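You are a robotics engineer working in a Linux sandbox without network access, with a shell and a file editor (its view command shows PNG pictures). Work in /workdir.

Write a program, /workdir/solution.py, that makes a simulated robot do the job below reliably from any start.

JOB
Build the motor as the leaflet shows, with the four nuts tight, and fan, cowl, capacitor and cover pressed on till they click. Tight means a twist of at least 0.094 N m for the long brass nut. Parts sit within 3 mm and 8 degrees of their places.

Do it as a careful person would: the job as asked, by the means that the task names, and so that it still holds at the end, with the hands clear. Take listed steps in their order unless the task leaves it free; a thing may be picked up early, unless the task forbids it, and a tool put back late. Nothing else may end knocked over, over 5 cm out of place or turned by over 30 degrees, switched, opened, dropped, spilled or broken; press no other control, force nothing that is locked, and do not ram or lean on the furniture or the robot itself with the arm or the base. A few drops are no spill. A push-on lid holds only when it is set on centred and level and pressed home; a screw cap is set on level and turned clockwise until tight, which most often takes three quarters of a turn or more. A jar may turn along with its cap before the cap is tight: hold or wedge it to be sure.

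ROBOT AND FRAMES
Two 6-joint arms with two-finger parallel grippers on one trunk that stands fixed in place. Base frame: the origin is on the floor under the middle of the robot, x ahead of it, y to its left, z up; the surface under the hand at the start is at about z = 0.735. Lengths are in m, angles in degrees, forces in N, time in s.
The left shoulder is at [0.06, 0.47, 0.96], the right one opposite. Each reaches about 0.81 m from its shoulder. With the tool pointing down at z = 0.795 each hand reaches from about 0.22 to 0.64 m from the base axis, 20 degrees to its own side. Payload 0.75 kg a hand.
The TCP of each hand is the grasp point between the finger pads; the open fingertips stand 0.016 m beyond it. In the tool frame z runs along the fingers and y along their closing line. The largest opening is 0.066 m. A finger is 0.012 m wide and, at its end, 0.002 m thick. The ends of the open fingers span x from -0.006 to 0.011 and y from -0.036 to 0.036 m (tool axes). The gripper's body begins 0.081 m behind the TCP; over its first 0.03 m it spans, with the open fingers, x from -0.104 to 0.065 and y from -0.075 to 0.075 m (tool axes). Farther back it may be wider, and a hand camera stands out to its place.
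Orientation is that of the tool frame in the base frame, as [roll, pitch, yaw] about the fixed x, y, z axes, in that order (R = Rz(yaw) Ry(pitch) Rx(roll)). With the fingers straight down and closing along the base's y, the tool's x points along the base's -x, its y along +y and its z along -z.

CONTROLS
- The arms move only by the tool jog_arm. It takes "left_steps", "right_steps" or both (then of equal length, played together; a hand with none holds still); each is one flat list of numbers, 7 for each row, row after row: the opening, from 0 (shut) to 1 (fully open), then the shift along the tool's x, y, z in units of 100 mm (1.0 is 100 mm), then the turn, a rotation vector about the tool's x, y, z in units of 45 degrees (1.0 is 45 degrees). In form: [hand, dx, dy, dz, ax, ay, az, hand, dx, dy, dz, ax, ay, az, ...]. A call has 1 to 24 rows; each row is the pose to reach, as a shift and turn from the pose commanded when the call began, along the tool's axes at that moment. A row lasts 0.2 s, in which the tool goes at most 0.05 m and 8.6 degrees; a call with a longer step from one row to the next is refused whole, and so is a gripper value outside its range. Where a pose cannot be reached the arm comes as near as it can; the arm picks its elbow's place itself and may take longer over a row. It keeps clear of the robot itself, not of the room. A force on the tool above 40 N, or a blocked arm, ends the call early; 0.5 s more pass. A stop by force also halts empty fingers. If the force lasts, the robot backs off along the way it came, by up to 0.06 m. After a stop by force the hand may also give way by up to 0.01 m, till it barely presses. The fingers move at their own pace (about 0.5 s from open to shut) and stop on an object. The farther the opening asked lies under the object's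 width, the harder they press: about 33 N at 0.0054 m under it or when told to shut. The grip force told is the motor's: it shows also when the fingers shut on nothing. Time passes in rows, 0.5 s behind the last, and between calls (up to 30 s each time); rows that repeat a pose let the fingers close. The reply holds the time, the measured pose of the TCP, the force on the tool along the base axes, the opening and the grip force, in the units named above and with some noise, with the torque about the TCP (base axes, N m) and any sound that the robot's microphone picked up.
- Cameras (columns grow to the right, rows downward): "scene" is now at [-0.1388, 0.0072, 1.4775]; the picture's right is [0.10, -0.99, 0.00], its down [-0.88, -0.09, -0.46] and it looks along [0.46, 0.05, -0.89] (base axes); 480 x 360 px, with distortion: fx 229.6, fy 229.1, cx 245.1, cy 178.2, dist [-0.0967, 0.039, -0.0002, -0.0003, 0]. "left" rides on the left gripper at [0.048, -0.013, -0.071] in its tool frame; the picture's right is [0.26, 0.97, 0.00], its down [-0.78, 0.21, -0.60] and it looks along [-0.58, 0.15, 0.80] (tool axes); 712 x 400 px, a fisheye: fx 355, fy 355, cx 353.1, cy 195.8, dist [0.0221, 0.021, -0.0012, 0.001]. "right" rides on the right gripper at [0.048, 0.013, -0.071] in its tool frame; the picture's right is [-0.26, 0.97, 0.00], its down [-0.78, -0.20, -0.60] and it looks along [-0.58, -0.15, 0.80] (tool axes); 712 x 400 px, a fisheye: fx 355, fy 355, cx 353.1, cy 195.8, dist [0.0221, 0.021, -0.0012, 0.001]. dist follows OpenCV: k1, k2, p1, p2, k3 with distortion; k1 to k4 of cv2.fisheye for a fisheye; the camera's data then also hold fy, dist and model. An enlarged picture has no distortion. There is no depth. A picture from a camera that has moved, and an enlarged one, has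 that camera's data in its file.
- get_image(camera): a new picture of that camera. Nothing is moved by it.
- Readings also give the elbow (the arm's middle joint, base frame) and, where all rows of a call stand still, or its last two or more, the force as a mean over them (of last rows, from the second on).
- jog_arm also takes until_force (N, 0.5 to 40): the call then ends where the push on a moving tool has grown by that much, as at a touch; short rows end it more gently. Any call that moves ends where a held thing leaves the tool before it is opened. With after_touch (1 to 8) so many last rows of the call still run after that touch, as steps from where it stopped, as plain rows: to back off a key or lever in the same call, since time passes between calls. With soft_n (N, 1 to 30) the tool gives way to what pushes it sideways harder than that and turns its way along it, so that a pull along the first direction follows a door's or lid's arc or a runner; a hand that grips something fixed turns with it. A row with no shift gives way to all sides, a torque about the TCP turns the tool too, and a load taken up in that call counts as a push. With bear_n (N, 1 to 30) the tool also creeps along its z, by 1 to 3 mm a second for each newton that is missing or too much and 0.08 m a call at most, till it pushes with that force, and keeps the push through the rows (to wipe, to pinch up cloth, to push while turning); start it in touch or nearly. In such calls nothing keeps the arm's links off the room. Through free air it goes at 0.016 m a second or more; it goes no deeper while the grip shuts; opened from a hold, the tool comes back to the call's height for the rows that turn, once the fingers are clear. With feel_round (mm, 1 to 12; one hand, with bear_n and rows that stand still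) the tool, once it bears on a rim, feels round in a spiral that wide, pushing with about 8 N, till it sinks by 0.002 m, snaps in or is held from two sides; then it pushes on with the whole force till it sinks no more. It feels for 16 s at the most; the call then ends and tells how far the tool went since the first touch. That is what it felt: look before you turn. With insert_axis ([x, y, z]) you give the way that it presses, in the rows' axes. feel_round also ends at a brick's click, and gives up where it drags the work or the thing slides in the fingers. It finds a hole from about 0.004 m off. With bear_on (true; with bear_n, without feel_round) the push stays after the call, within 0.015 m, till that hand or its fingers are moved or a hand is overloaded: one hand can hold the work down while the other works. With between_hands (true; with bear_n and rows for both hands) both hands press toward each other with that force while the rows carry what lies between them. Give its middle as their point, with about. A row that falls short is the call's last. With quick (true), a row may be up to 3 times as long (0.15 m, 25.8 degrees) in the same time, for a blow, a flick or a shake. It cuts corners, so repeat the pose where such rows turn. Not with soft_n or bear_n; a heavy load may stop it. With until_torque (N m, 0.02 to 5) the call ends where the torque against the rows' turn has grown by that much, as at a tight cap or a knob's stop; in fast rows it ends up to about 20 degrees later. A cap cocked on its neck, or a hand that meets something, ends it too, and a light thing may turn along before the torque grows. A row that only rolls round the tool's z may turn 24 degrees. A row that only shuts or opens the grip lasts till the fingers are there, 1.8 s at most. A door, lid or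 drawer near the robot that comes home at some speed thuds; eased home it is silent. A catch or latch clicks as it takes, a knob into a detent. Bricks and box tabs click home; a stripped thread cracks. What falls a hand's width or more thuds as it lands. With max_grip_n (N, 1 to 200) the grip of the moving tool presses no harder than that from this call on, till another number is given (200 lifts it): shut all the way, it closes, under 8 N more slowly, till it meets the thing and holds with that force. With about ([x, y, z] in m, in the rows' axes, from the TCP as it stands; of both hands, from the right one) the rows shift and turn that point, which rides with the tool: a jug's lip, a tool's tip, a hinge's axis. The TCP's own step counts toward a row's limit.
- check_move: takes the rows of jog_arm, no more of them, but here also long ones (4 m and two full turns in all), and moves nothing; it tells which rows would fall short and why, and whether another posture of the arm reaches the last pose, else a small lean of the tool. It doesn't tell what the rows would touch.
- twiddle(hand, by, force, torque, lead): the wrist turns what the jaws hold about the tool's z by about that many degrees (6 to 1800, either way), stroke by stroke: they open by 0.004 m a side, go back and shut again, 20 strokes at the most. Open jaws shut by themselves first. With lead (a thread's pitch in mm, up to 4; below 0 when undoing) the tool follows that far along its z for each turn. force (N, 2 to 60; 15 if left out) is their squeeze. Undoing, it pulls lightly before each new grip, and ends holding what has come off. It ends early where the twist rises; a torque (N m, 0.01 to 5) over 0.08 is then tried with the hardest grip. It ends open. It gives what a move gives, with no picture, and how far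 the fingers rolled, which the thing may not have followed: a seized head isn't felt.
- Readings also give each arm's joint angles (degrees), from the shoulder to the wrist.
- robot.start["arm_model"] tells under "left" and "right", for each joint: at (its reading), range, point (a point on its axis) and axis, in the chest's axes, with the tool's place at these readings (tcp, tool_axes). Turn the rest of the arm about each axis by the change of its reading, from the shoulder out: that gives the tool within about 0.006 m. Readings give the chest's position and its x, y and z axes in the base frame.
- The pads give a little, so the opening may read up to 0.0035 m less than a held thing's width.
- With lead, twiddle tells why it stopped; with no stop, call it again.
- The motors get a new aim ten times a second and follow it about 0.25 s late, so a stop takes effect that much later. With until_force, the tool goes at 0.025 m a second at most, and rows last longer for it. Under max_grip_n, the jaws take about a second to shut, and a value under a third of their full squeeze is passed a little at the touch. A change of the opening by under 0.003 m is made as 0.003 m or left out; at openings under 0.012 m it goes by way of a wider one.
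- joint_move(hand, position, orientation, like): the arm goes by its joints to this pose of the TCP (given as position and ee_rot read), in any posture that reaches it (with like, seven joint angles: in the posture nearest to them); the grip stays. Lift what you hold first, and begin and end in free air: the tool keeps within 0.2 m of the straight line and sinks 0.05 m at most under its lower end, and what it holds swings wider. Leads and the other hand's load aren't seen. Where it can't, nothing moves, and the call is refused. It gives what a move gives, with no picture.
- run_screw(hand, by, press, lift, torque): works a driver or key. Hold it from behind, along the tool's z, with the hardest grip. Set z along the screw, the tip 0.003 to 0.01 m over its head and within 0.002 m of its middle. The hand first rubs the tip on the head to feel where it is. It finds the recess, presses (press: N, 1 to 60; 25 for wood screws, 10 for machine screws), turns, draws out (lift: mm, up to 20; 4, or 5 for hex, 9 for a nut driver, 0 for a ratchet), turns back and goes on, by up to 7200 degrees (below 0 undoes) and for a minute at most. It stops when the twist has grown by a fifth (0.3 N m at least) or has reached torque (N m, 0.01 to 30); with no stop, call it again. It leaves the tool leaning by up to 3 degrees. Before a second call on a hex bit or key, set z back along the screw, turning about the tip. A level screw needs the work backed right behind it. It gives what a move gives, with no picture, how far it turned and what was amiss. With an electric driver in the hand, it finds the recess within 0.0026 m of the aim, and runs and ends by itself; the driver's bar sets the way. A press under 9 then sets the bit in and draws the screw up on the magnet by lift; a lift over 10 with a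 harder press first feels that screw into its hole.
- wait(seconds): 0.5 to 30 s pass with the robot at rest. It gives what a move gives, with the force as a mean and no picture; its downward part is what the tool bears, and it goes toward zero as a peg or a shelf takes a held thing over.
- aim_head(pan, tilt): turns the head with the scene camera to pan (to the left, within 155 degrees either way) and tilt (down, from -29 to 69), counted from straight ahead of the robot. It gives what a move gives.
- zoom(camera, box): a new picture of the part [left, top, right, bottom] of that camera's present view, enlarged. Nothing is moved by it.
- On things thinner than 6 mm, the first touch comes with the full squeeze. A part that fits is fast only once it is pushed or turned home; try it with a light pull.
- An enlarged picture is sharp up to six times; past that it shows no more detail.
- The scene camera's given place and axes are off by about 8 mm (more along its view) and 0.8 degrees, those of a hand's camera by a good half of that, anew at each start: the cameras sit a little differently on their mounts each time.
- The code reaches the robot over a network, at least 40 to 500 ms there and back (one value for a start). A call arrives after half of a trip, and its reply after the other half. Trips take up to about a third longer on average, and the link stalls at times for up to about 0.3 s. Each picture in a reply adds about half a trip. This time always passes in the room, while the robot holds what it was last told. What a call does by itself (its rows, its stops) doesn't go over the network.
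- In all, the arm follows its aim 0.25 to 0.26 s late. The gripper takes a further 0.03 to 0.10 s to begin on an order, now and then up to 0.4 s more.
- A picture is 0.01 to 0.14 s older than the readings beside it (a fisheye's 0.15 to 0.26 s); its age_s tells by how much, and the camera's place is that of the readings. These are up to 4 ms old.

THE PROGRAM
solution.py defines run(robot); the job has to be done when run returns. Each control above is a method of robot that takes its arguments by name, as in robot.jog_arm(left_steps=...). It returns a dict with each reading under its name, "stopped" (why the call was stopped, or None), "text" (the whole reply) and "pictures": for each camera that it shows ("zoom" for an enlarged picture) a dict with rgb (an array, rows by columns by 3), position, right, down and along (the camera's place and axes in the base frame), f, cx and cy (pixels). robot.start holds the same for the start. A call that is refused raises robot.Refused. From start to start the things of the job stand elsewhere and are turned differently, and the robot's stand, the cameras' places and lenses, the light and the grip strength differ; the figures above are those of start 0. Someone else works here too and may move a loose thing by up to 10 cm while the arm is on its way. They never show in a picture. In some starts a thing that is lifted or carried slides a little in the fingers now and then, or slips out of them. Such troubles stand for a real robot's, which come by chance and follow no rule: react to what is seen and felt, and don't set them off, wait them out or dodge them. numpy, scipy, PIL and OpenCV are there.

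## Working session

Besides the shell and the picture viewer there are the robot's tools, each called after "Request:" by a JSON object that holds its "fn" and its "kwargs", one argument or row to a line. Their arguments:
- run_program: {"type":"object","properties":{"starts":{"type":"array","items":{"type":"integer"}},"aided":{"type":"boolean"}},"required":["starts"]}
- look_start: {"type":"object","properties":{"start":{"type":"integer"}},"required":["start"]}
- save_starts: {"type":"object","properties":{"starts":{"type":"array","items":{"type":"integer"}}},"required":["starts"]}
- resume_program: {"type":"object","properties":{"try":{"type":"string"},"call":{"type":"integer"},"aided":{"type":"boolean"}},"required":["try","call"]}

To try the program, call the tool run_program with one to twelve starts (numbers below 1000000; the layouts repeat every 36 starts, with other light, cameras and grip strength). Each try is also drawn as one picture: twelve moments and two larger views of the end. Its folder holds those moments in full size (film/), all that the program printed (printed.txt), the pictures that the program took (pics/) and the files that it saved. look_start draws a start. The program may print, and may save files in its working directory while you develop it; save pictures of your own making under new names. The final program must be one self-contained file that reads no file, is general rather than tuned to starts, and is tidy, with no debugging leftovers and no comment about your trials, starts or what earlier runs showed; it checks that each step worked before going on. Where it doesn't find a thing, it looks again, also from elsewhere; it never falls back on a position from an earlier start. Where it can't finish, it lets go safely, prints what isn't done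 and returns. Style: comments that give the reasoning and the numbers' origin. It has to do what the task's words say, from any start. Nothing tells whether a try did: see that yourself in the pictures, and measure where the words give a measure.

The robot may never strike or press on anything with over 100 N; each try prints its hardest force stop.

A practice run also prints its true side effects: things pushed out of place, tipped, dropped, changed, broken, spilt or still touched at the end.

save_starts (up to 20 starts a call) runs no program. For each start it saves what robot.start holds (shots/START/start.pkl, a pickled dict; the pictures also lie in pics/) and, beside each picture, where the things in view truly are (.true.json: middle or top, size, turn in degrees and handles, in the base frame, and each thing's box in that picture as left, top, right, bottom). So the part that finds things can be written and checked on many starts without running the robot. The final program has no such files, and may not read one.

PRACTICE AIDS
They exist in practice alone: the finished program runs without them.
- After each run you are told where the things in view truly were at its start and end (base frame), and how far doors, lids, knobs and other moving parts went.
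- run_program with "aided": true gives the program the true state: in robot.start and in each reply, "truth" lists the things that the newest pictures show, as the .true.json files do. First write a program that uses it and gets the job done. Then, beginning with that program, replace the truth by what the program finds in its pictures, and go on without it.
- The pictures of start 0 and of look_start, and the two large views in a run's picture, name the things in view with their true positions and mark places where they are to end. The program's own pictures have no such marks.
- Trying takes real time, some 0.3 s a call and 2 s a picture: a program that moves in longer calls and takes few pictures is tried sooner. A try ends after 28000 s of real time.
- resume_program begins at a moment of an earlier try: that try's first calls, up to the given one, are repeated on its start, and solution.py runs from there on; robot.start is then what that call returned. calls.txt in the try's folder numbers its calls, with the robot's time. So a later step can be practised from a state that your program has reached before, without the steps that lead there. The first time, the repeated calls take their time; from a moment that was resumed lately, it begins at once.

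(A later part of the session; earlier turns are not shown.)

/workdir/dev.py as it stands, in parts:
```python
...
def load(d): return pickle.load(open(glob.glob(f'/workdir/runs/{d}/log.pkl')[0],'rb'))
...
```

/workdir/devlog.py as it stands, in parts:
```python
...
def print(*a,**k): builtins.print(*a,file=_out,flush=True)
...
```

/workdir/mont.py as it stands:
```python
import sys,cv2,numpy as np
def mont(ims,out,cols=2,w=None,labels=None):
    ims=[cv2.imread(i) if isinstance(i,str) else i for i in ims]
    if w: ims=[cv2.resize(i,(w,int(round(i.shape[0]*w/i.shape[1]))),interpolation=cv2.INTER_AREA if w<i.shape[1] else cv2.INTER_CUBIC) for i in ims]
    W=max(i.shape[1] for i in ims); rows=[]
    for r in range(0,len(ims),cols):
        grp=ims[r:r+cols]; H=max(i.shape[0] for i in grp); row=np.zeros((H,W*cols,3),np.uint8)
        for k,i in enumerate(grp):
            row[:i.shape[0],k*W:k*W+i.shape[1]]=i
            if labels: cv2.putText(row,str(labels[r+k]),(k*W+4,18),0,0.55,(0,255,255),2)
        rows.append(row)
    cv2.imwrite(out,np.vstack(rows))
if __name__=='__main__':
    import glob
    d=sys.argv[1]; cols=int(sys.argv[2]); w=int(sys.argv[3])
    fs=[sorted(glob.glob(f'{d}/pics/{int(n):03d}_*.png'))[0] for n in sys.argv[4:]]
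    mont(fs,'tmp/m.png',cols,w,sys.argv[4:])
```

```bash
cd /workdir; cat src/m4_arm.py
```

```text
# ---------------------------------------------------------------- the arms
# All poses from here on are in the bench frame: origin on the motor's axis at the tray's top, axes
# along the motor base's edges.

class Trouble(Exception):
    """A step did not go as planned."""


class Link:
    """The robot, with its latest readings."""

    def __init__(self, robot):
        self.robot, self.readings = robot, robot.start

    def call(self, control, **arguments):
        try:
            reply = getattr(self.robot, control)(**arguments)
        except self.robot.Refused as refusal:
            raise Trouble(f"{control} was refused: {refusal}") from refusal
        if "left_position" in reply:
            self.readings = reply
        odd = {k: v for k, v in reply.items() if k not in self.robot.start and k != "truth" and not any(w in k for w in ("allow a turn", "it has an f", "mean force"))}  # DEV
        if odd: print("   !", control, odd)  # DEV
        return reply

    def picture(self, camera, box=None):
        if box is None:
            return self.call("get_image", camera=camera)["pictures"][camera]
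        return self.call("zoom", camera=camera, box=[int(round(x)) for x in box])["pictures"]["zoom"]


class Geometry:
    """Where a hand truly is for given joint readings.

    The readings are off by a constant for each joint; besides, the arm's foot and the fingers sit a
    little beside their nominal places. These 18 numbers are fitted to views of the motor base.
    """

    SPREAD = np.r_[[3 * DEG] * 6, [15 * MM] * 3, 0.6 * DEG, 0.6 * DEG, 2 * DEG, [1 * MM] * 3, [0.4 * DEG] * 3]

    def __init__(self, side, stand):
        self.side, self.stand, self.fixes = side, stand, []
        self._set(np.zeros(18))

    def _set(self, numbers):
        self.numbers, shoulder = numbers, pose(SHOULDER[self.side])
        self.foot = self.stand @ nudged(shoulder, numbers[6:12]) @ inverse(shoulder)
        self.tip = nudged(np.eye(4), numbers[12:])

    def tool(self, q):
        return self.foot @ forward(self.side, q + self.numbers[:6]) @ self.tip

    def joints(self, T):
        q = joints_for(self.side, inverse(self.foot) @ T @ inverse(self.tip))
        return None if q is None else q - self.numbers[:6]

    def add_fix(self, q, T):
        """Refit with one more observation: the tool was at T when the joints read q."""
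        self.fixes.append((q, T))
        weight = np.ones(len(self.fixes))

        def misses(numbers):
            self._set(numbers)
            # A fix is good to about 0.2 mm and 0.06 degrees.
            return np.array([difference(self.tool(a), b) for a, b in self.fixes]) / np.repeat([0.2 * MM, 0.06 * DEG], 3)

        numbers = self.numbers
        for round_ in range(4):
            now = misses(numbers)
            if round_ > 1 and len(self.fixes) > 3:
                weight = 1 / (1 + (now ** 2).mean(1) / 4)
            J = np.stack([(misses(numbers + d) - now) / 1e-6 for d in 1e-6 * np.eye(18)], -1) * weight[:, None, None]
            J, now = J.reshape(-1, 18), (now * weight[:, None]).ravel()
            numbers = numbers - np.linalg.solve(J.T @ J + np.diag(self.SPREAD ** -2), J.T @ now + numbers / self.SPREAD ** 2)
        self._set(numbers)


class Arm:
    """One arm, moved in terms of its joints, because that is where its friction acts."""

    # A joint stays put until its command is this far ahead (half the dead band, measured by reversing it).
    PLAY = np.array([0.30, 0.72, 0.42, 0.08, 0.09, 0.22]) * DEG
    STIFFNESS = np.array([43, 140, 170, 60, 70, 10])  # N m per radian
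    FIRMNESS = np.array([43, 270, 230, 90, 100, 13])
    JAWS = 0.066

    def __init__(self, link, side, stand):
        self.link, self.side, self.geometry = link, side, Geometry(side, stand)
        self.aim, self.way, self.opening = self.q, np.zeros(6), 1.0
        self.offset = np.zeros(3)  # what the last fine approach had to add to its command
        self.lens = View(link.robot.start["pictures"][side])
        self.given_eye = inverse(self.read) @ self.lens.given
        self.eye = self.given_eye  # the camera's true pose in the tool frame
        self.load, self.held = None, None  # the part in the fingers, and its pose in the tool frame

    def reading(self, name):
        return self.link.readings[f"{self.side}_{name}"]

    @property
    def read(self):
        return pose(self.reading("position"), Rotation.from_euler("xyz", self.reading("ee_rot"), degrees=True).as_matrix())

    @property
    def q(self):
        return joints_for(self.side, self.read)

    @property
    def tool(self):
        return self.geometry.tool(self.q)

    @property
    def width(self):
        return self.reading("gripper_width")

    @property
    def borne(self):
        """The upward force on the tool."""
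        return self.reading("contact_force")[2]

    def sag(self, q, weight=None):
        """The middle of each joint's dead band: how far gravity pulls it from its command (fitted to readings)."""
        weight = (self.load.kind.weight if self.load else 0) if weight is None else weight
        upper, fore = np.sin(q[1] + CRANK), np.sin(q[1] + q[2])
        J, R = jacobian(self.side, q), forward(self.side, q)[:3, :3]
        hand, housing = (-np.cross(J[3:].T, R[:, k])[:, 2] for k in (2, 0))
        own = (np.array([0, 0.97 * upper + 0.52 * fore, 0.62 * fore, 0, 0, 0])
               + hand * [0, 0.07, 0.13, 0.31, 0.35, 0] + housing * [0, 0, 0, -0.12, 0, 0.53])
        return own * DEG - weight * J[2] / self.STIFFNESS

    def send(self, aims, openings=None, **options):
        """Command the joints through `aims`, a row or more each; returns why the move was stopped, if it was."""
        path, jaws = [self.aim], [self.opening]
        for aim, opening in zip(aims, openings or [self.opening] * len(aims)):
            step = difference(forward(self.side, aim), forward(self.side, path[-1]))
            parts = 1 + int(max(np.linalg.norm(step[:3]) / 0.046, np.linalg.norm(step[3:]) / (8.4 * DEG)))
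            path += list(np.linspace(path[-1], aim, parts + 1)[1:])
            jaws += [opening] * parts
        for first in range(1, len(path), 24):
            back = inverse(forward(self.side, path[first - 1]))
            steps = [difference(back @ forward(self.side, aim), np.eye(4)) for aim in path[first:first + 24]]
            rows = [float(x) for opening, step in zip(jaws[first:], steps)
                    for x in (opening, *step[:3] / 0.1, *step[3:] / (45 * DEG))]
            reply = self.link.call("jog_arm", **{self.side + "_steps": rows}, **options)
            self.aim, self.opening = path[first + len(steps) - 1], jaws[first + len(steps) - 1]
            if reply["stopped"]:
                self.aim, self.way = self.q, np.zeros(6)
                return reply["stopped"]
        return None

    def drive(self, aims, openings=None):
        """As send, where no stop is expected."""
        stopped = self.send(aims, openings)
        if stopped:
            raise Trouble(f"the {self.side} arm was stopped: {stopped}")

    def aims_for(self, path, before=None):
        """Commands that lead each joint by its play in the direction that it is to go."""
        aims, before = [], self.q if before is None else before
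        for q in path:
            self.way = np.where(np.abs(q - before) > 0.008 * DEG, np.sign(q - before), self.way)
            aims.append(q - self.sag(q) + self.PLAY * self.way)
            before = q
        return aims

    def follow(self, path, hold=0):
        """Move along a list of joint angles."""
        aims = self.aims_for(path)
        self.drive(aims + aims[-1:] * hold)

    def postures(self, poses):
        path = [self.geometry.joints(T) for T in poses]
        if any(q is None for q in path):
            raise Trouble(f"out of the {self.side} arm's reach")
        return path

    def swing(self, q, hold=0):
        """Go to joint angles `q`, slowly at both ends, so that the arm neither flings its load nor overshoots."""
        start = self.q
        poses = [forward(self.side, a) for a in np.linspace(start, q, 6)]
        steps = np.array([difference(a, b) for a, b in zip(poses[1:], poses)])
        rows = 2 + int(1.3 * max(np.linalg.norm(steps[:, :3], axis=1).sum() / 0.046,
                                 np.linalg.norm(steps[:, 3:], axis=1).sum() / (8.2 * DEG)))
        self.follow([start + (q - start) * share for share in eased(rows)], hold)

    def glide(self, T, step=15 * MM, hold=0):
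        """Go to T along a straight line, in rows of about `step` metres."""
        start = self.tool
        way = difference(T, start)
        rows = 1 + int(max(np.linalg.norm(way[:3]) / step, np.linalg.norm(way[3:]) / (5 * DEG)))
        self.follow(self.postures([blend(start, T, share) for share in eased(rows)]), hold)

    def run_along(self, T, way, stations):
        """Pass through T shifted by each of `stations` (mm) along `way`; the first is where the hand is meant to be now."""
        path = self.postures([shifted(T, self.offset + station * MM * way) for station in stations])
        # A joint that hardly moves gets little lead, or it would be pulled along.
        self.way = np.tanh((path[-1] - path[0]) / abs(stations[-1] - stations[0]) / (0.006 * DEG))
        self.drive([q - self.sag(q) + self.PLAY * self.way for q in path[1:]])

    def close_in(self, T, point, way=UP, within=0.6 * MM, depth_counts=0.0):
        """Bring `point` (tool frame) to where it is with the tool at T, coming from the direction `way`.

        Small corrections from rest drown in the joints' friction. So the hand comes on a slight slant that keeps
        every big joint going one way, learns its offset on the first half, and starts over if it ends too far off.
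        """
        target = apply(T, point)
        aside = np.cross(UP, unit((target - apply(self.geometry.foot, SHOULDER[self.side])) * [1, 1, 0]))
        across = unit(np.cross(aside, way))
        slants = [way + 0.11 * (aside * (1 if (apply(self.tool, point) - target) @ aside > 0 else -1) + k * across) for k in (0, 1, -1)]
        end, *starts = self.postures([T] + [shifted(T, 12 * MM * slant) for slant in slants])
        slant = slants[np.argmax([min(2 * abs(q - end)[1], abs(q - end)[2], 0.9 * DEG) for q in starts])]
        self.offset = np.zeros(3)
        for attempt in range(4):
            self.glide(shifted(T, self.offset + 26 * MM * slant), 10 * MM)
            self.run_along(T, slant, (26, 22.5, 19.5, 17, 15, 14))
            first = apply(self.tool, point) - target - 14 * MM * slant
            if attempt == 0:
                self.offset -= 0.6 * first
            self.run_along(T, slant, (14, 11, 8.5, 6, 4, 2.3, 1, 0))
            miss = apply(self.tool, point) - target
            self.link.robot.note("close_in", first=first, miss=miss, axes=np.array([aside, across, way]), slant=slant, q=self.q, side=self.side, attempt=attempt, offset=self.offset.copy())  # DEV
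            if miss @ way > 7 * MM:
                self.glide(shifted(T, 26 * MM * slant), 10 * MM)
                raise Trouble(f"something is in the {self.side} hand's way")
            if np.linalg.norm(miss - (1 - depth_counts) * (miss @ way) * way) < within * (1 + attempt / 3):
                return
            self.offset -= 0.5 * miss

    def bear(self, point, force):
        """Command the joints so far past their angles that `point` (tool frame) presses down with `force` newtons."""
        q = self.q
        J, lever = jacobian(self.side, q), forward(self.side, q)[:3, :3] @ point
        torque = -force * (J[2] + np.cross(J[3:].T, lever)[:, 2])
        self.way = np.clip(torque / self.FIRMNESS / self.PLAY, -1, 1)
        aim = q - self.sag(q, 0) + torque / self.FIRMNESS + self.PLAY * self.way
        self.drive(list(np.linspace(self.aim, aim, 4)[1:]) + [aim])
        self.link.robot.note("bear", q=q, aim=aim, point=point, force=force, side=self.side)  # DEV

    def set_jaws(self, width, **options):
        self.opening = float(np.clip(width / self.JAWS, 0, 1))
        return self.send([self.aim], **options)

    def look(self, at=None, size=0.05):
        """A picture from the hand camera: all of it, or an enlarged square of `size` metres about a point."""
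        box = None
        if at is not None:
            lens, (height, width) = self.lens, self.lens.rgb.shape[:2]
            lens.camera = self.tool @ self.eye
            half = float(np.clip(size * lens.pixels_per_metre(at) / 2, width / 12, height / 2 - 1))
            middle = np.clip(lens.project(at)[0], half, [width - half, height - half])
            box = [*(middle - half), *(middle + half)]
        view = View(self.link.picture(self.side, box))
        view.q = joints_for(self.side, view.given @ inverse(self.given_eye))
        view.tool = self.geometry.tool(view.q)
        view.camera = view.tool @ self.eye
        view.blockers = [(finger_solids(self.width), view.tool)]
        return view

    def find_fingers(self):
        """Measure how the camera sits on the hand, from the fingers' outlines at two openings."""
        self.link.call("wait", seconds=0.5)
        items = []
        for width in (self.JAWS, 0.6 * self.JAWS):
            self.set_jaws(width)
            self.link.call("wait", seconds=0.5)
            view = View(self.link.picture(self.side, [180, 40, 530, 390]))
            view.camera = self.given_eye = inverse(self.read) @ view.given
            items.append((view, fingers(self.width)))
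        self.set_jaws(self.JAWS)
        for view, _ in items:
            view.camera = self.given_eye
        guesses = [pose(self.given_eye[:3, 2] * depth * MM) for depth in range(-12, 13, 2)]
        T, _ = seek(*items[0], guesses, 12 * MM, 0.5 * MM, level=False)
        T, agree = fit(items, T, np.repeat([10 * MM, 0.4 * DEG], 3), np.array([2, 1.5, 1, 0.6, 0.4, 0.4]) * MM, np.eye(4))
        self.eye = inverse(T) @ self.given_eye
        return agree


def eased(rows):
    """Shares of a way for each of so many rows: a slow start and a slow end."""
    t = np.arange(1, rows + 1) / rows
    return t - 0.3 * np.sin(2 * np.pi * t) / (2 * np.pi) - 0.25 * np.sin(4 * np.pi * t) / (4 * np.pi)
```

```bash
cd /workdir; cat src/m5_plan.py
```

```text
# ---------------------------------------------------------------- room for the hand

FINGERTIP = np.array([3.6, 0, 16]) * MM  # midway between the fingers' ends, in the tool frame
# Joint ranges with a margin; the elbow and the wrist's pitch are kept off their straight, singular positions.
LIMITS = np.array([[-170, -95, 24, -165, 12, -165], [170, 67, 160, 165, 112, 165]]) * DEG


def within_limits(q):
    return q is not None and bool(((q >= LIMITS[0]) & (q <= LIMITS[1])).all())


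def box_points(low, high, spacing):
    axes = [np.linspace(a, b, 2 + int((b - a) / spacing)) for a, b in zip(low, high)]
    grid = np.stack(np.meshgrid(*axes, indexing="ij"), -1).reshape(-1, 3)
    return grid[((grid == low) | (grid == high)).any(1)] * MM


def finger_points():
    """Points on the finger at +y when shut: a wedge that grows toward the hand."""
    points = []
    for back in np.r_[0:20:2.5, 20:98:4]:
        grown = min(back, 68)
        x0, x1, y0, y1 = min(-3, -1.25 - 0.39 * grown), max(10.5, 8.5 + 0.24 * grown), 0.099 * grown, 2.1 + 0.437 * grown
        xs, ys = np.linspace(x0, x1, 3 + int((x1 - x0) / 4)), np.linspace(y0, y1, 2 + int((y1 - y0) / 4))
        points += [(x, y, 16 - back) for x in xs for y in ys if x in (x0, x1) or y in (y0, y1)]
    return np.array(points) * MM


FINGER_POINTS = finger_points()
# Rail, camera and the housing opposite it, as the robot's description bounds them.
BODY_POINTS = np.vstack([box_points((-28, -75, -111), (28, 75, -81), 6), box_points((28, -23, -105), (65, 23, -68), 6),
                         box_points((-104, -24, -135), (-28, 24, -84), 10), box_points((-35, -35, -230), (35, 35, -111), 18)])


def hand_points(width):
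    finger = FINGER_POINTS + [0, width / 2, 0]
    return np.vstack([finger, finger * [1, -1, 1], BODY_POINTS])


def floor_under(points):
    on_tray = ((points[..., :2] > (np.array(TRAY[0]) - 3) * MM) & (points[..., :2] < (np.array(TRAY[1]) + 3) * MM)).all(-1)
    return np.where(on_tray, 0, TABLE)


class Bench:
    """What stands where."""

    def __init__(self, stand):
        self.parts = []
        # The robot's own platform overhangs the near edge (the robot keeps 15 mm off it); the leaflet stands behind.
        walls = Shape().prism(rectangle(300, 900, 0, (-107, 0)), 770, 848)
        self.fixed = [(BASE, np.eye(4)), (FIXTURES, np.eye(4)), (walls, stand),
                      (Shape().prism(rectangle(50, 500, 0, (285, 0)), -20, 400), np.eye(4))]

    def solids(self, but=()):
        return [(BASE, np.eye(4))] + [(p.kind.shape, p.pose) for p in self.parts if p not in but]

    def motor(self):
        """The base with all that is fitted, as one shape."""
        shape = Shape().add(BASE, np.eye(4))
        for part in self.parts:
            if part.fitted:
                shape.add(part.kind.shape, part.pose)
        return shape

    def room(self, points, but=(), floor=True):
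        """The least distance from points to anything on the bench; 30 mm stands for any more."""
        gap = min(30 * MM, (points[:, 2] - floor_under(points)).min() if floor else np.inf)
        low = points[points[:, 2] < 0.2]
        for shape, T in self.fixed:
            gap = min(gap, shape.distance(apply(inverse(T), low), gap).min(initial=gap))
        for part in self.parts:
            if part not in but:
                near = low[np.linalg.norm(low - part.middle, axis=1) < np.hypot(part.kind.radius, part.kind.height / 2) + gap]
                if len(near):
                    gap = min(gap, part.kind.shape.distance(apply(inverse(part.pose), near), gap).min())
        return gap


# ---------------------------------------------------------------- choosing grasps

def azimuth(arm, point):
    way = point - apply(arm.geometry.foot, SHOULDER[arm.side])
    return np.arctan2(way[1], way[0])


def rest_joints(side):
    """The hand drawn back to its own side, above everything and out of the head camera's way."""
    return joints_for(side, pose(SHOULDER[side] + [0.28, 0, 0.10], tool_axes(0, 0)))


class Grasp:
    """The tool's pose in a part's frame, with the pads' distance when shut on it and when open."""

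    def __init__(self, kind, heading, lean, width, ahead=0.0):
        R = tool_axes(heading, lean)
        # On a flat part a leaning finger touches with its lower corner, so that little of it reaches below the grip.
        self.pad = FINGERTIP + [4.4 * MM * min(1, lean / (25 * DEG)) * kind.flat, 0, 0]
        self.tool = pose(rot_z(heading) @ [ahead * MM, 0, kind.grip] - R @ self.pad, R)
        self.heading, self.lean, self.width = heading, lean, width * MM
        self.wide = min(Arm.JAWS, self.width + 12 * MM)
        self.loose = min(Arm.JAWS, self.width + 5 * MM)


def grasps(kind, lean):
    for heading, width, ahead in kind.holds:
        for turn in np.arange(0, 360, 7.5 if heading is None else 360 / kind.fold):
            yield Grasp(kind, ((heading or 0) + turn) * DEG, lean, width, ahead)


def backed(T, by):
    return shifted(T, -by * T[:3, 2])


def strain(arm, poses):
    """How awkward the postures for these tool poses are; infinite if one cannot be reached."""
    worst = 0.0
    for T in poses:
        q = arm.geometry.joints(T)
        if not within_limits(q):
            return np.inf
        # A nearly straight elbow or wrist, or a much rolled forearm, makes the hand follow its command badly.
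        worst = max(worst, max(0, 52 * DEG - q[2]) / (11 * DEG) + max(0, 30 * DEG - q[4]) / (12 * DEG)
                    + (q[3] / (70 * DEG)) ** 2 + (q[5] / (160 * DEG)) ** 2)
    return worst


def crowding(gap, enough=7 * MM, least=1.5 * MM):
    return np.inf if gap < least else 6 * max(0, 1 - gap / enough) ** 2


LOOK_FROM = 45 * MM  # how far the open hand stands back from a part to look at it


def pick_crowding(bench, part, grasp):
    T, hand = part.pose @ grasp.tool, hand_points(grasp.wide)
    at_grasp = apply(T, hand)
    if (at_grasp[:, 2] - floor_under(at_grasp)).min() < 1.5 * MM:
        return np.inf
    if part.kind.shape.distance(apply(grasp.tool, hand)).min() < 1.5 * MM:
        return np.inf
    return max(crowding(bench.room(apply(X, hand), [part], floor=False), 10 * MM, 2.5 * MM)
               for X in (T, backed(T, LOOK_FROM / 2), backed(T, LOOK_FROM), shifted(T, 20 * MM * UP)))


def place_crowding(bench, part, grasp, poses, rise):
    hand = hand_points(grasp.loose)
    gap = 30 * MM
    # The fingertips may end just above what the part sits on, so the test begins a little higher.
    for T, height in itertools.product(poses, np.linspace(3.5 * MM, rise, 2 + int(rise / (20 * MM)))):
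        gap = min(gap, bench.room(apply(shifted(T, height * UP), hand), [part], floor=False))
        if gap < 1 * MM:
            break
    return crowding(gap, 5 * MM, 1 * MM)


class Goal:
    """A place for a part, with the heights (mm) of its foot: clear of everything, first able to touch, where it is
    let go, and home.

    `fold`: the symmetry of the fit, as for a Kind. `tamp`: the opening (mm) with which fingertips can press on the
    part. `clicks`: it is a push fit. `sweep`: how far the hand is to turn it in one stroke.
    """

    def __init__(self, kind, at, clear, entry, release, home, fold=0, tamp=None, clicks=False, sweep=0.0):
        self.kind, self.at, self.fold, self.tamp, self.clicks, self.sweep = kind, np.array(at) * MM, fold, tamp, clicks, sweep
        self.clear, self.entry, self.release, self.home = clear * MM, entry * MM, release * MM, home * MM

    def pose(self, z, yaw):
        return pose([*self.at, z], rot_z(yaw))

    def yaws(self, grasp):
        """The turns that are as good as each other for the part."""
        return np.arange(0, 360, 360 / self.fold) * DEG if self.fold else np.arange(0, 360, 7.5) * DEG - grasp.heading


class Plan:
    def __init__(self, cost, arm, grasp, yaw):
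        self.cost, self.arm, self.grasp, self.yaw = cost, arm, grasp, yaw


def best_plan(bench, arms, part, goal, leans=np.arange(0, 61, 5) * DEG):
    """The arm, grasp and turn with which a part is best taken and brought to a goal, or None."""
    options, known = [], {}

    def remembered(key, work):
        if key not in known:
            known[key] = work()
        return known[key]

    for arm, lean in itertools.product(arms, leans):
        for grasp in grasps(part.kind, lean):
            T = part.pose @ grasp.tool
            taking = strain(arm, (T, backed(T, LOOK_FROM), shifted(T, 20 * MM * UP))) + (lean / (30 * DEG)) ** 2
            for yaw in goal.yaws(grasp) if taking < np.inf else ():
                there = [goal.pose(goal.release, yaw - back) @ grasp.tool for back in sorted({0, goal.sweep / 2, goal.sweep})]
                key = (arm.side, *np.round(there[0][:3].ravel(), 4))
                cost = taking + 2 * remembered(key, lambda: strain(arm, there + [goal.pose(goal.clear, yaw) @ grasp.tool]))
                if cost < np.inf:
                    options.append((cost, arm, grasp, yaw, there, key))
    best = None
    for cost, arm, grasp, yaw, there, key in sorted(options, key=lambda option: option[0]):
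        if best and cost >= best.cost:
            break
        cost += remembered(key[1:], lambda: place_crowding(bench, part, grasp, there, goal.clear - goal.release))
        if cost < (best.cost if best else np.inf):
            cost += remembered(grasp, lambda: pick_crowding(bench, part, grasp))
            if cost < (best.cost if best else np.inf):
                best = Plan(cost, arm, grasp, yaw)
    return best


# ---------------------------------------------------------------- ways through the air

def drawn_in(arm, T):
    """Joint angles for T, or for the nearest pose toward the shoulder that can be reached."""
    toward = rot_z(azimuth(arm, T[:3, 3])) @ [1, 0, 0]
    for back in np.arange(0, 200, 10) * MM:
        q = arm.geometry.joints(shifted(T, -back * toward))
        if q is not None and q[2] > LIMITS[0, 2]:
            return q
    return None


def route(bench, arm, goal, points, but=()):
    """Joint angles to swing through, so that `points` (tool frame) get to `goal` well clear of everything."""
    start, tool = arm.q, arm.geometry.tool
    ends = [apply(tool(q), points) for q in (start, goal)]
    ends_room = [bench.room(P, but) for P in ends]

    def spare(a, b):
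        moved = np.linalg.norm(apply(tool(a), points) - apply(tool(b), points), axis=1).max()
        least = np.inf
        for q in np.linspace(a, b, 3 + int(moved / (12 * MM)))[1:-1]:
            P = apply(tool(q), points)
            # In a fast swing the hand strays by 15 mm; near the ends it is slow, and may be as near as the ends are.
            needed = min(15 * MM, *(room - 1 * MM + 0.15 * np.linalg.norm(P - end, axis=1).max() for room, end in zip(ends_room, ends)))
            least = min(least, bench.room(P, but) - needed)
            if least < -10 * MM:
                break
        return least

    def raised(q, lowest, height):
        return drawn_in(arm, shifted(tool(q), (height - lowest) * UP)) if height > lowest + 10 * MM else None

    lows = [P[:, 2].min() for P in ends]
    best = (-np.inf, None)
    for height in (0, 60 * MM, 110 * MM, 160 * MM, 200 * MM):
        vias = [raised(q, low, height) for q, low in zip((start, goal), lows)]
        path = [start] + [q for q in vias if q is not None] + [goal]
        room = min(spare(a, b) for a, b in zip(path, path[1:]))
        if room >= 0:
            return path[1:]
        best = max(best, (room, path[1:]), key=lambda option: option[0])
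    if best[0] < -6 * MM:
        raise Trouble(f"no clear way for the {arm.side} hand")
    return best[1]


# ---------------------------------------------------------------- places to look from

def arm_points(arm, q=None):
    """A thinned-out cloud of an arm's hand and forearm."""
    q = arm.q if q is None else q
    tool = arm.geometry.tool(q)
    wrist = apply(tool, [0, 0, -WRIST_TO_TCP])
    back = -rot_z(q[0]) @ rot_y(q[1] + q[2]) @ UP * FOREARM
    return np.vstack([apply(tool, hand_points(arm.JAWS)[::12]), wrist + np.linspace(0, 1, 12)[:, None] * back])


def apart(A, B):
    return np.sqrt(((A[:, None] - B) ** 2).sum(-1).min())


def viewpoint(bench, arm, part, blockers=(), keep_off=None, beside=None):
    """Joint angles from which the hand camera sees a part well, or None.

    `keep_off`: points to stay away from. `beside`: another eye, from whose line of sight this one is to differ.
    """
    middle, options, hand = part.middle, [], hand_points(arm.JAWS)[::2]
    toward, size = azimuth(arm, middle), np.hypot(part.kind.radius, part.kind.height / 2)
    blockers = [(shape, inverse(T)) for shape, T in [*bench.solids([part]), *blockers]]
    for turn, steep, far in itertools.product(np.arange(-75, 76, 15) * DEG, np.arange(20, 71, 10) * DEG, (0.15, 0.19, 0.24)):
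        sight = rot_z(toward + turn) @ [np.sin(steep), 0, -np.cos(steep)]
        eye = middle - sight * (far + size)
        postures = []
        for off_axis in np.array([18, 30, 42]) * DEG:  # the camera sees between the fingers from 5 to 60 degrees
            R = tool_axes(toward + turn, steep - off_axis)
            T = pose(eye - R @ arm.eye[:3, 3], R)
            postures.append((strain(arm, [T]), off_axis, T))
        cost, _, T = min(postures, key=lambda posture: posture[:2])
        if cost < np.inf:
            cost = 0.4 * cost + 8 * far + np.abs(arm.geometry.joints(T) - arm.q).max() / 4
            if beside is not None:
                cost += 4 * (sight @ unit(middle - beside)) ** 2
            options.append((cost, T, eye))
    best = (np.inf, None)
    for cost, T, eye in sorted(options, key=lambda option: option[0]):
        if cost >= best[0]:
            break
        local = apply(inverse(part.pose), eye)
        P = part.kind.shape.outline(local)[0]
        P = apply(part.pose, P[~part.kind.shape.hides(P, local, 0.1 * MM)])
        hidden = np.any([shape.hides(apply(back, P), apply(back, eye), -0.5 * MM) for shape, back in blockers], axis=0)
        cost += 6 * hidden.mean()
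        if cost < best[0] and bench.room(apply(T, hand)) > 20 * MM:
            q = arm.geometry.joints(T)
            if keep_off is None or apart(arm_points(arm, q), keep_off) > 55 * MM:
                best = (cost, q)
    return best[1]
```

```bash
cd /workdir; cat src/m7_handle.py; cat dev.py ed.py showv.py pr.sh
```

```text
# ---------------------------------------------------------------- handling parts

FINE = np.array([2, 1.5, 1, 0.7, 0.5, 0.4]) * MM  # how far edges are sought, round by round


def spread(across, up, tilt, turn):
    return np.array([across * MM, across * MM, up * MM, tilt * DEG, tilt * DEG, turn * DEG])


class Fitter:
    """Both arms at the bench."""

    def __init__(self, link, arms, bench):
        self.link, self.arms, self.bench = link, arms, bench

    def other(self, arm):
        return self.arms[1] if arm is self.arms[0] else self.arms[0]

    def move(self, arm, q):
        points, but = hand_points(arm.width), []
        if arm.load:
            points, but = np.vstack([points, apply(arm.held, arm.load.kind.hull)]), [arm.load]
        vias = route(self.bench, arm, q, points, but)
        for via in vias:
            arm.swing(via, hold=2 * (via is vias[-1]))

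    def park(self, arm):
        if np.abs(arm.q - rest_joints(arm.side)).max() > 5 * DEG:
            self.move(arm, rest_joints(arm.side))
        if not arm.load and arm.opening < 1:
            arm.set_jaws(arm.JAWS)

    def view(self, arm, part, margin=12 * MM):
        """An enlarged picture of a part, with all that may hide it."""
        view = arm.look(part.middle, 2 * (np.hypot(part.kind.radius, part.kind.height / 2) + margin))
        other = self.other(arm)
        view.blockers += self.bench.solids([part]) + [(finger_solids(other.width), other.tool)]
        self.link.robot.note("view", camera=view.camera, tool=view.tool, width=arm.width, kind=part.kind.name, T=part.pose)  # DEV
        return view

    def align(self, view, part):
        """Correct a view's camera by what it shows of the motor."""
        blockers = view.blockers
        motor = [BASE] + [p.kind.shape for p in self.bench.parts if p.fitted]
        view.blockers = [b for b in blockers if not any(b[0] is shape for shape in motor)] + [(part.kind.shape, part.pose)]
        X, agree = fit([(view, self.bench.motor())], np.eye(4), spread(0.6, 0.6, 0.12, 0.12), FINE[1:])
        view.blockers = blockers
        print("    align %.2f" % agree, (apply(X, part.middle) - part.middle) / MM)  # DEV
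        if agree > 0.5:
            view.camera = inverse(X) @ view.camera

    def measure(self, part, views, doubt, guesses=None):
        """Refine a part's pose on views; returns the share of its edges that are seen where they should be."""
        before, doubt = part.pose, np.r_[doubt[:5], doubt[5] if part.kind.fold else 1e-4]
        items = [(view, part.kind.shape) for view in views]
        part.pose, agree = max((fit(items, T, doubt, FINE) for T in guesses or [before]), key=lambda found: found[1])
        print("   measure %.2f" % agree, d6(difference(part.pose, before)), "at", part.pose[:3, 3] / MM, "tilt %.1f" % (tilt_of(part.pose) / DEG))  # DEV
        self.link.robot.note("measure", cameras=[v.camera for v in views], kind=part.kind.name, T=part.pose, agree=agree)  # DEV
        return agree

    def locate(self, arm, part):
        view = self.view(arm, part, 25 * MM)
        turns = np.linspace(-0.5, 0.5, 12, endpoint=False) * 2 * np.pi / part.kind.fold if part.kind.fold else [0]
        part.pose, score = seek(view, part.kind.shape, [part.pose @ pose(R=rot_z(a)) for a in turns], 12 * MM, 0.6 * MM)
        return self.measure(part, [view], spread(3, 0.3, 0.3, 10))

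    def take(self, part, plan):
        arm, grasp = plan.arm, plan.grasp
        self.park(self.other(arm))
        arm.set_jaws(arm.JAWS)
        self.move(arm, arm.geometry.joints(backed(part.pose @ grasp.tool, LOOK_FROM)))
        if self.locate(arm, part) < 0.45:
            raise Trouble(f"the {part.kind.name} is not where it was")
        T = part.pose @ grasp.tool
        arm.set_jaws(grasp.wide)
        arm.close_in(T, grasp.pad, -T[:3, 2], 1.1 * MM, depth_counts=1)
        print("   at grasp", d6(difference(inverse(T) @ arm.tool, np.eye(4))))  # DEV
        arm.set_jaws(0, max_grip_n=part.kind.squeeze)
        print("   width %.1f force %.1f" % (arm.width / MM, arm.reading("finger_force")))  # DEV
        if abs(arm.width - grasp.width) > 4 * MM:
            raise Trouble(f"the fingers missed the {part.kind.name}")
        held = inverse(arm.tool) @ part.pose
        arm.load, arm.held = part, shifted(held, [0, -apply(held, [0, 0, part.kind.grip])[1], 0])
        arm.glide(shifted(arm.tool, (40 if part.kind is ROTOR else 20) * MM * UP), 6 * MM)

    def watch(self, arm, part):
        """Bring the free hand's camera to where it sees a part from another side; returns the arms that see it."""
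        other = self.other(arm)
        q = viewpoint(self.bench, other, part, [(finger_solids(arm.width), arm.tool)], arm_points(arm), (arm.tool @ arm.eye)[:3, 3])
        if q is not None:
            self.move(other, q)
        return [arm] if q is None else [arm, other]

    def views_at_motor(self, part, eyes):
        views = [self.view(eye, part, max(12 * MM, 32 * MM - part.kind.radius)) for eye in eyes]
        for view in views:
            self.align(view, part)
        return views

    def sight_load(self, arm, eyes):
        """Measure how the load sits in the fingers."""
        part = arm.load
        part.pose = arm.tool @ arm.held
        views = self.views_at_motor(part, eyes)
        slid = [seek(view, part.kind.shape, [part.pose], 7 * MM, 0.6 * MM, level=False)[0] for view in views]
        agree = self.measure(part, views, spread(1.5, 1.5, 2, 2), [part.pose] + slid)
        arm.held = inverse(arm.tool) @ part.pose
        return agree

    def bring(self, plan, goal):
        """Carry the load to above its place; returns the arms that have it in view."""
        arm, part = plan.arm, plan.arm.load
        self.move(arm, arm.geometry.joints(goal.pose(goal.clear, plan.yaw) @ inverse(arm.held)))
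        if goal.clear > goal.entry + 30 * MM:
            arm.glide(goal.pose(goal.entry + 28 * MM, plan.yaw) @ inverse(arm.held), 8 * MM)
        part.pose = arm.tool @ arm.held
        return self.watch(arm, part)

    def sink(self, arm, T, floor):
        """Go straight down from T, where a fine approach has ended, till the load's foot is at height `floor` or it
        is held up; returns how high above `floor` it ends."""
        foot = arm.held[:3, 3]
        top = now = apply(arm.tool, foot)[2]
        gone, free = 0.0, arm.borne
        while now - floor > 0.6 * MM:
            # The arm gives about 1 mm for 1.7 N, so 6 mm at a time cannot build up much force unnoticed.
            step = np.clip(now - floor + 0.5 * MM, 2 * MM, 6 * MM)
            arm.run_along(T, -UP, np.linspace(gone, gone + step, 4) / MM)
            gone, before, now = gone + step, now, apply(arm.tool, foot)[2]
            print("    sink", apply(arm.tool, foot) / MM, "short %.1f" % ((gone - top + now) / MM), arm.reading("contact_force"))  # DEV
            free = min(free, arm.borne)
            if before - now > 0.6 * step:
                top = now + gone
            elif gone - (top - now) > (3 if arm.borne > free + 4 else 6.5) * MM:
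                break
        return now - floor

    def insert(self, plan, goal, eyes):
        """Lower the load into its place, as far as it goes without force."""
        arm = plan.arm
        self.sight_load(arm, eyes)
        for attempt in range(5):
            T = goal.pose(goal.entry + 2.5 * MM, plan.yaw) @ inverse(arm.held)
            arm.close_in(T, arm.held[:3, 3])
            self.sight_load(arm, eyes)
            if np.linalg.norm(arm.load.pose[:2, 3] - goal.at) > (0.9 + 0.15 * attempt) * MM:
                continue
            left = self.sink(arm, T, goal.release)
            if left < 2 * MM or getattr(goal, "explore", False):
                return
            arm.glide(goal.pose(goal.entry + 28 * MM, plan.yaw) @ inverse(arm.held), 6 * MM)
            self.sight_load(arm, eyes)
        raise Trouble(f"the {goal.kind.name} does not go in")

    def press(self, arm, point, most):
        """Press down harder and harder, up to `most` newtons or a click; returns whether it clicked."""
        force = 6.0
        for _ in range(9):
            arm.bear(point, force)
            print("    press %.0f" % force, apply(arm.tool, point) / MM, arm.reading("contact_force"))  # DEV
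            if "click" in self.link.readings["text"] or arm.borne > most - 2:
                break
            force += np.clip(most - arm.borne, 2, 6)
        clicked = "click" in self.link.readings["text"]
        arm.bear(point, 0)
        return clicked

    def let_go(self, arm, grasp, rise):
        arm.load = None
        arm.set_jaws(grasp.loose)
        self.link.call("wait", seconds=0.5)
        arm.glide(shifted(arm.tool, rise * UP), 6 * MM, hold=1)

    def above_home(self, part, goal, eyes):
        """How far a part that has been let go stands above its place, in metres; None if it is not seen there."""
        yaw = yaw_of(part.pose)
        part.pose = goal.pose(goal.home, yaw)
        heights = np.arange(goal.home, max(goal.entry, goal.release) + 2 * MM, 2.5 * MM)[:8]
        agree = self.measure(part, self.views_at_motor(part, eyes), spread(0.6, 2, 3, 3), [goal.pose(z, yaw) for z in heights])
        return part.pose[2, 3] - goal.home + part.kind.radius * max(0, tilt_of(part.pose) - 2 * DEG) if agree > 0.45 else None

    def tamp(self, plan, goal, part, most):
        """Press on a part's top with the fingertips."""
        arm, grasp = plan.arm, plan.grasp
        corner = FINGERTIP + [6.5 * MM * min(1, grasp.lean / (8 * DEG)), 0, 0]
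        R = rot_z(plan.yaw) @ grasp.tool[:3, :3]
        T = pose([*goal.at, part.pose[2, 3] + part.kind.height + 3 * MM] - R @ corner, R)
        arm.set_jaws(goal.tamp * MM)
        arm.close_in(T, corner, within=0.9 * MM)
        arm.run_along(T, -UP, (0, 2, 4, 5))
        clicked = self.press(arm, corner, most)
        arm.glide(shifted(arm.tool, 22 * MM * UP), 6 * MM, hold=1)
        arm.set_jaws(grasp.loose)
        return clicked

    def stroke(self, plan, goal, z, fresh):
        """Turn the nut whose foot is at height z by one flat, after a new grip unless the grip is `fresh`."""
        arm, grasp = plan.arm, plan.grasp
        path = arm.postures([goal.pose(z, plan.yaw - turn) @ grasp.tool for turn in np.linspace(0, goal.sweep, 9)])
        aims, openings = [], []
        if not fresh:
            back = arm.aims_for(path[-2::-1], path[-1])
            aims = [arm.aim] + back + back[-1:] * 2
            openings = [(grasp.width + 8 * MM) / arm.JAWS] * (len(aims) - 1) + [0]
        forth = arm.aims_for(path[1:], path[0])
        stopped = arm.send(aims + forth, openings + [0] * len(forth))
        lag = difference(forward(arm.side, path[-1]), forward(arm.side, arm.q))
        print("    stroke t %.0f w %.1f f %.0f" % (self.link.readings["time_s"], arm.width / MM, arm.reading("finger_force")), d6(lag), "roll %.2f" % ((path[-1] - arm.q)[5] / DEG), arm.reading("contact_force"), arm.reading("ft_torque"), stopped or "")  # DEV
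import glob,pickle,json,sys,time
from mont import mont
for f in sorted(glob.glob('/workdir/src/m[0-9]_*.py')): exec(compile(open(f).read(),f,'exec'))
np.set_printoptions(precision=2,suppress=True,linewidth=200)
from scipy.optimize import least_squares
def load(d): return pickle.load(open(glob.glob(f'/workdir/runs/{d}/log.pkl')[0],'rb'))
def jr(side,rep):
    m=1 if side=='right' else -1
    return np.radians(np.array(rep[side+'_joint angles'])[[0,1,3,4,5,6]]*[m,1,1,m,1,m])
def tr(side,rep): return pose(rep[side+'_position'],Rotation.from_euler('xyz',rep[side+'_ee_rot'],degrees=True).as_matrix())
def paint(view,items,s=1,gamma=1.0):
    im=cv2.resize(view.rgb[:,:,::-1],None,fx=s,fy=s,interpolation=cv2.INTER_CUBIC)
    if gamma!=1: im=(255*(im/255.)**gamma).astype(np.uint8)
    cols=[(0,255,0),(0,0,255),(255,255,0),(255,0,255),(0,255,255)]
    for k,(shape,T) in enumerate(items):
        for u,v in view.outline(shape,T)[1]: cv2.circle(im,(int(round(((u+.5)*s-.5)*16)),int(round(((v+.5)*s-.5)*16))),14,cols[k%5],-1,cv2.LINE_AA,4)
    return im
def d6(d): return f"{d[:3]*1000} {np.degrees(d[3:])}"
def bundle(items,make,D,reaches,spread,fixed=(),verbose=True):
    """items: list of dict(view,T,key,arg); poses shared by key; make(D,arg)->Shape. Joint fit of dims and poses."""
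    keys=[k for k in D if k not in fixed]; D=dict(D); pk=sorted(set(i['key'] for i in items),key=str); T0={i['key']:i['T'] for i in items}; T=dict(T0)
    for reach in reaches:
        A=[];B=[];W=[];S=[]
        for it in items:
            v=it['view']; X=T[it['key']]; sh=make(D,it.get('arg')); eye=apply(inverse(X),v.camera[:3,3])
            P0,tg=sh.outline(eye); P=apply(X,P0); uv=v.project(P); ok=~sh.hides(P0,eye,0.1*MM)&v.contains(uv)&~v.blocked(P)
            if ok.sum()<6: continue
            P=P[ok]; uv=uv[ok]; al=unit(v.project(P+1e-4*tg[ok]@X[:3,:3].T)-uv); n=np.c_[al[:,1],-al[:,0]]
            sc=v.pixels_per_metre(P.mean(0)); off,st=v.edges_near(uv,n,max(2,reach*sc))
            pull=np.column_stack([((v.project(P+d)-uv)*n).sum(1)/1e-4 for d in 1e-4*np.eye(3)])/sc
            J=np.zeros((len(P),len(keys)+6*len(pk))); j=len(keys)+6*pk.index(it['key']); J[:,j:j+6]=np.c_[pull,np.cross(P-X[:3,3],pull)]
            for j,k in enumerate(keys):
                J[:,j]=((apply(X,make({**D,k:D[k]+0.01},it.get('arg')).outline(eye)[0])[ok]-P)*pull).sum(1)/0.01/MM
            A.append(J);B.append(off/sc);W.append(np.clip((st-.1)/.4,0,1)*it.get('w',1));S.append(np.full(len(P),max(reach/3,.6/sc)))
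        A,B,W,S=map(np.concatenate,(A,B,W,S)); x=np.zeros(A.shape[1])
        K=np.r_[np.full(len(keys),1/(3*MM)**2),np.tile(1/np.square(spread),len(pk))]; x0=np.r_[np.zeros(len(keys)),np.concatenate([difference(T[k],T0[k]) for k in pk])]
        for _ in range(5):
            w=W/(1+((B-A@x)/S)**2)**2/(0.4*MM)**2; H=A.T*w@A+np.diag(K); x=np.linalg.solve(H,A.T@(w*B)-K*x0)
        for j,k in enumerate(keys): D[k]+=x[j]/MM
        for j,k in enumerate(pk): T[k]=nudged(T[k],x[len(keys)+6*j:][:6])
    sd=np.sqrt(np.diag(np.linalg.inv(H)))/MM
    if verbose: print('med res mm',np.median(np.abs(B-A@x)[W>.5])/MM,{k:f'{D[k]:.2f}~{sd[j]:.2f}' for j,k in enumerate(keys)})
    return D,T
class Pic(dict):
    def __missing__(s,k):
        if k=='rgb': return cv2.imread(s['file'])[:,:,::-1].copy()
        raise KeyError(k)
def load2(d):
    d=glob.glob(f'/workdir/runs/{d}')[-1]; log,notes=pickle.load(open(d+'/log.pkl','rb'))
    fs=[f for f in sorted(glob.glob(d+'/pics/*.png'),key=lambda f:int(f.split('/')[-1].split('_')[0]))]
    n=sum(len(r.get('pictures') or {}) for m,k,r in log[1:]); fs=fs[len(fs)-n:]; i=0
    for m,k,r in log[1:]:
        for c in (r.get('pictures') or {}): r['pictures'][c]=Pic(r['pictures'][c],file=fs[i]); i+=1
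    return log,notes
def noted_view(log,note):
    i,tag,k=note; v=View(list(log[i][2]['pictures'].values())[0],k['camera']); v.tool=k.get('tool')
    if 'width' in k: v.blockers=[(finger_solids(k['width']),k['tool'])]
    return v
def state(run,name):
    import base64,zlib,io
    log,notes=load(run); k=[n for n in notes if n[1]=='checkpoint' and n[2]['name']==name][-1]
    class U(pickle.Unpickler):
        def persistent_load(s,p): return None if p[0]=='robot' else globals()[p[1]] if p[0]=='g' else np.zeros(p[1],p[2]) if p[0]=='z' else pickle.loads(p[1])
    return U(io.BytesIO(zlib.decompress(base64.b64decode(k[2]['state'])))).load(),log,notes
def sub(f,a,b,n=1):
    t=open(f).read(); assert t.count(a)>=1,(f,a); open(f,'w').write(t.replace(a,b) if n==0 else t.replace(a,b,n))
def between(f,a,b,new):
    t=open(f).read(); i=t.index(a); j=t.index(b,i) if b else len(t); open(f,'w').write(t[:i]+new+t[j:])
M1,M2,M3,M4,M5,M6,M7=['/workdir/src/'+x for x in ('m1_geom.py','m2_vision.py','m3_shapes.py','m4_arm.py','m5_plan.py','m6_bench.py','m7_handle.py')]
"""python3 showv.py RUN cols width i0 i1 [step]: views noted between calls i0..i1 with the fitted model"""
from dev import *
KINDS={k.name:k for k in globals().values() if isinstance(k,Kind)}
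log,notes=load2(sys.argv[1]); cols,w=int(sys.argv[2]),int(sys.argv[3]); ims=[];lab=[]; pend=[]; out={}
for n in notes:
    if n[1]=='view': pend.append(n); out[n[0]]=(n,n[2]['camera'],n[2]['T'],None)
    if n[1]=='measure':
        for v,c in zip(pend[-len(n[2]['cameras']):],n[2]['cameras']): out[v[0]]=(v,c,n[2]['T'],n[2]['agree'])
if len(sys.argv)==4: print([(i,v[0][2]['kind'][:4]) for i,v in out.items()]); sys.exit()
sel=[i for a in sys.argv[4:] for i in out if int(a.split('-')[0])<=i<=int(a.split('-')[-1])]
import os
for i in sel:
    n,c,T,ag=out[i]; v=noted_view(log,n); v.camera=c
    ims.append(paint(v,[] if os.environ.get('RAW') else [(KINDS[n[2]['kind']].shape,T),(fingers(n[2]['width']),n[2]['tool'])],gamma=.7)); lab.append(f"{i} {n[2]['kind'][:6]} {ag or 0:.2f}")
mont(ims,'tmp/m.png',cols,w,lab)
#!/bin/bash
# pr.sh RUN_START : printed text without noise
f=$(ls -d /workdir/runs/$1 | tail -1); if [ -f $f/out.txt ]; then cat $f/out.txt; else cat $f/printed.txt; fi | grep -v "joints allow\|it has an f\|align\|^cal \|fingers 0\|fingers 1" | cut -c1-${2:-150}
```

```bash
cd /workdir; tail -3 runs/014_start1/printed.txt | cut -c1-200; python3 - <<'E'
from dev import *
log,notes=load('014_start1')
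import collections
c=collections.Counter(m for m,k,r in log); print(c, log[-1][2].get('time_s'))
for n in notes:
    if n[1]=='checkpoint': print(n[2]['name'],n[0],log[n[0]][2]['time_s'])
print([r['text'] for m,k,r in log[-3:]][0][:1500])
E
ls -la --time-style=full-iso runs/014_start1 | head -20
```

```text
   measure 0.90 [0.68 0.39 3.14] [-0.21  0.72 -1.37] at [ 28.68  28.39 124.79] tilt 0.7
  => gap 3.1
calls 482 real 1388 cpu 41
Counter({'jog_arm': 377, 'zoom': 83, 'wait': 19, 'joint_move': 2, 'start': 1}) 835.6
cal 45 65.8
done1 72 113.1
done2 104 172.9
done3 139 226.3
done4 215 339.5
done5 258 407.0
done6 296 464.7
done7 329 519.2
done8 368 589.8
done9 394 634.0
done10 427 693.1
over10 443 727.6
done11 481 835.6
2.37 times; it has an f, cx and cy of its own
total 5936
drwxr-xr-x  4 agent agent    4096 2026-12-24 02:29:41.919648502 +0000 .
drwxr-xr-x 34 agent agent    4096 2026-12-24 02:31:56.907654956 +0000 ..
-rw-r--r--  1 agent agent    9141 1970-01-01 00:00:00.000000000 +0000 calls.txt
drwxr-xr-x  2 agent agent    4096 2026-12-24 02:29:41.827648498 +0000 film
-rw-r--r--  1 agent agent 1303018 1970-01-01 00:00:00.000000000 +0000 film.png
-rw-r--r--  1 agent agent 4596650 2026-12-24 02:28:54.447646233 +0000 log.pkl
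drwxr-xr-x  2 agent agent    4096 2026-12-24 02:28:52.893708793 +0000 pics
-rw-r--r--  1 agent agent   59334 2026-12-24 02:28:54.447646233 +0000 printed.txt
-rw-r--r--  1 agent agent   75092 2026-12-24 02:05:45.778854794 +0000 solution.py
```

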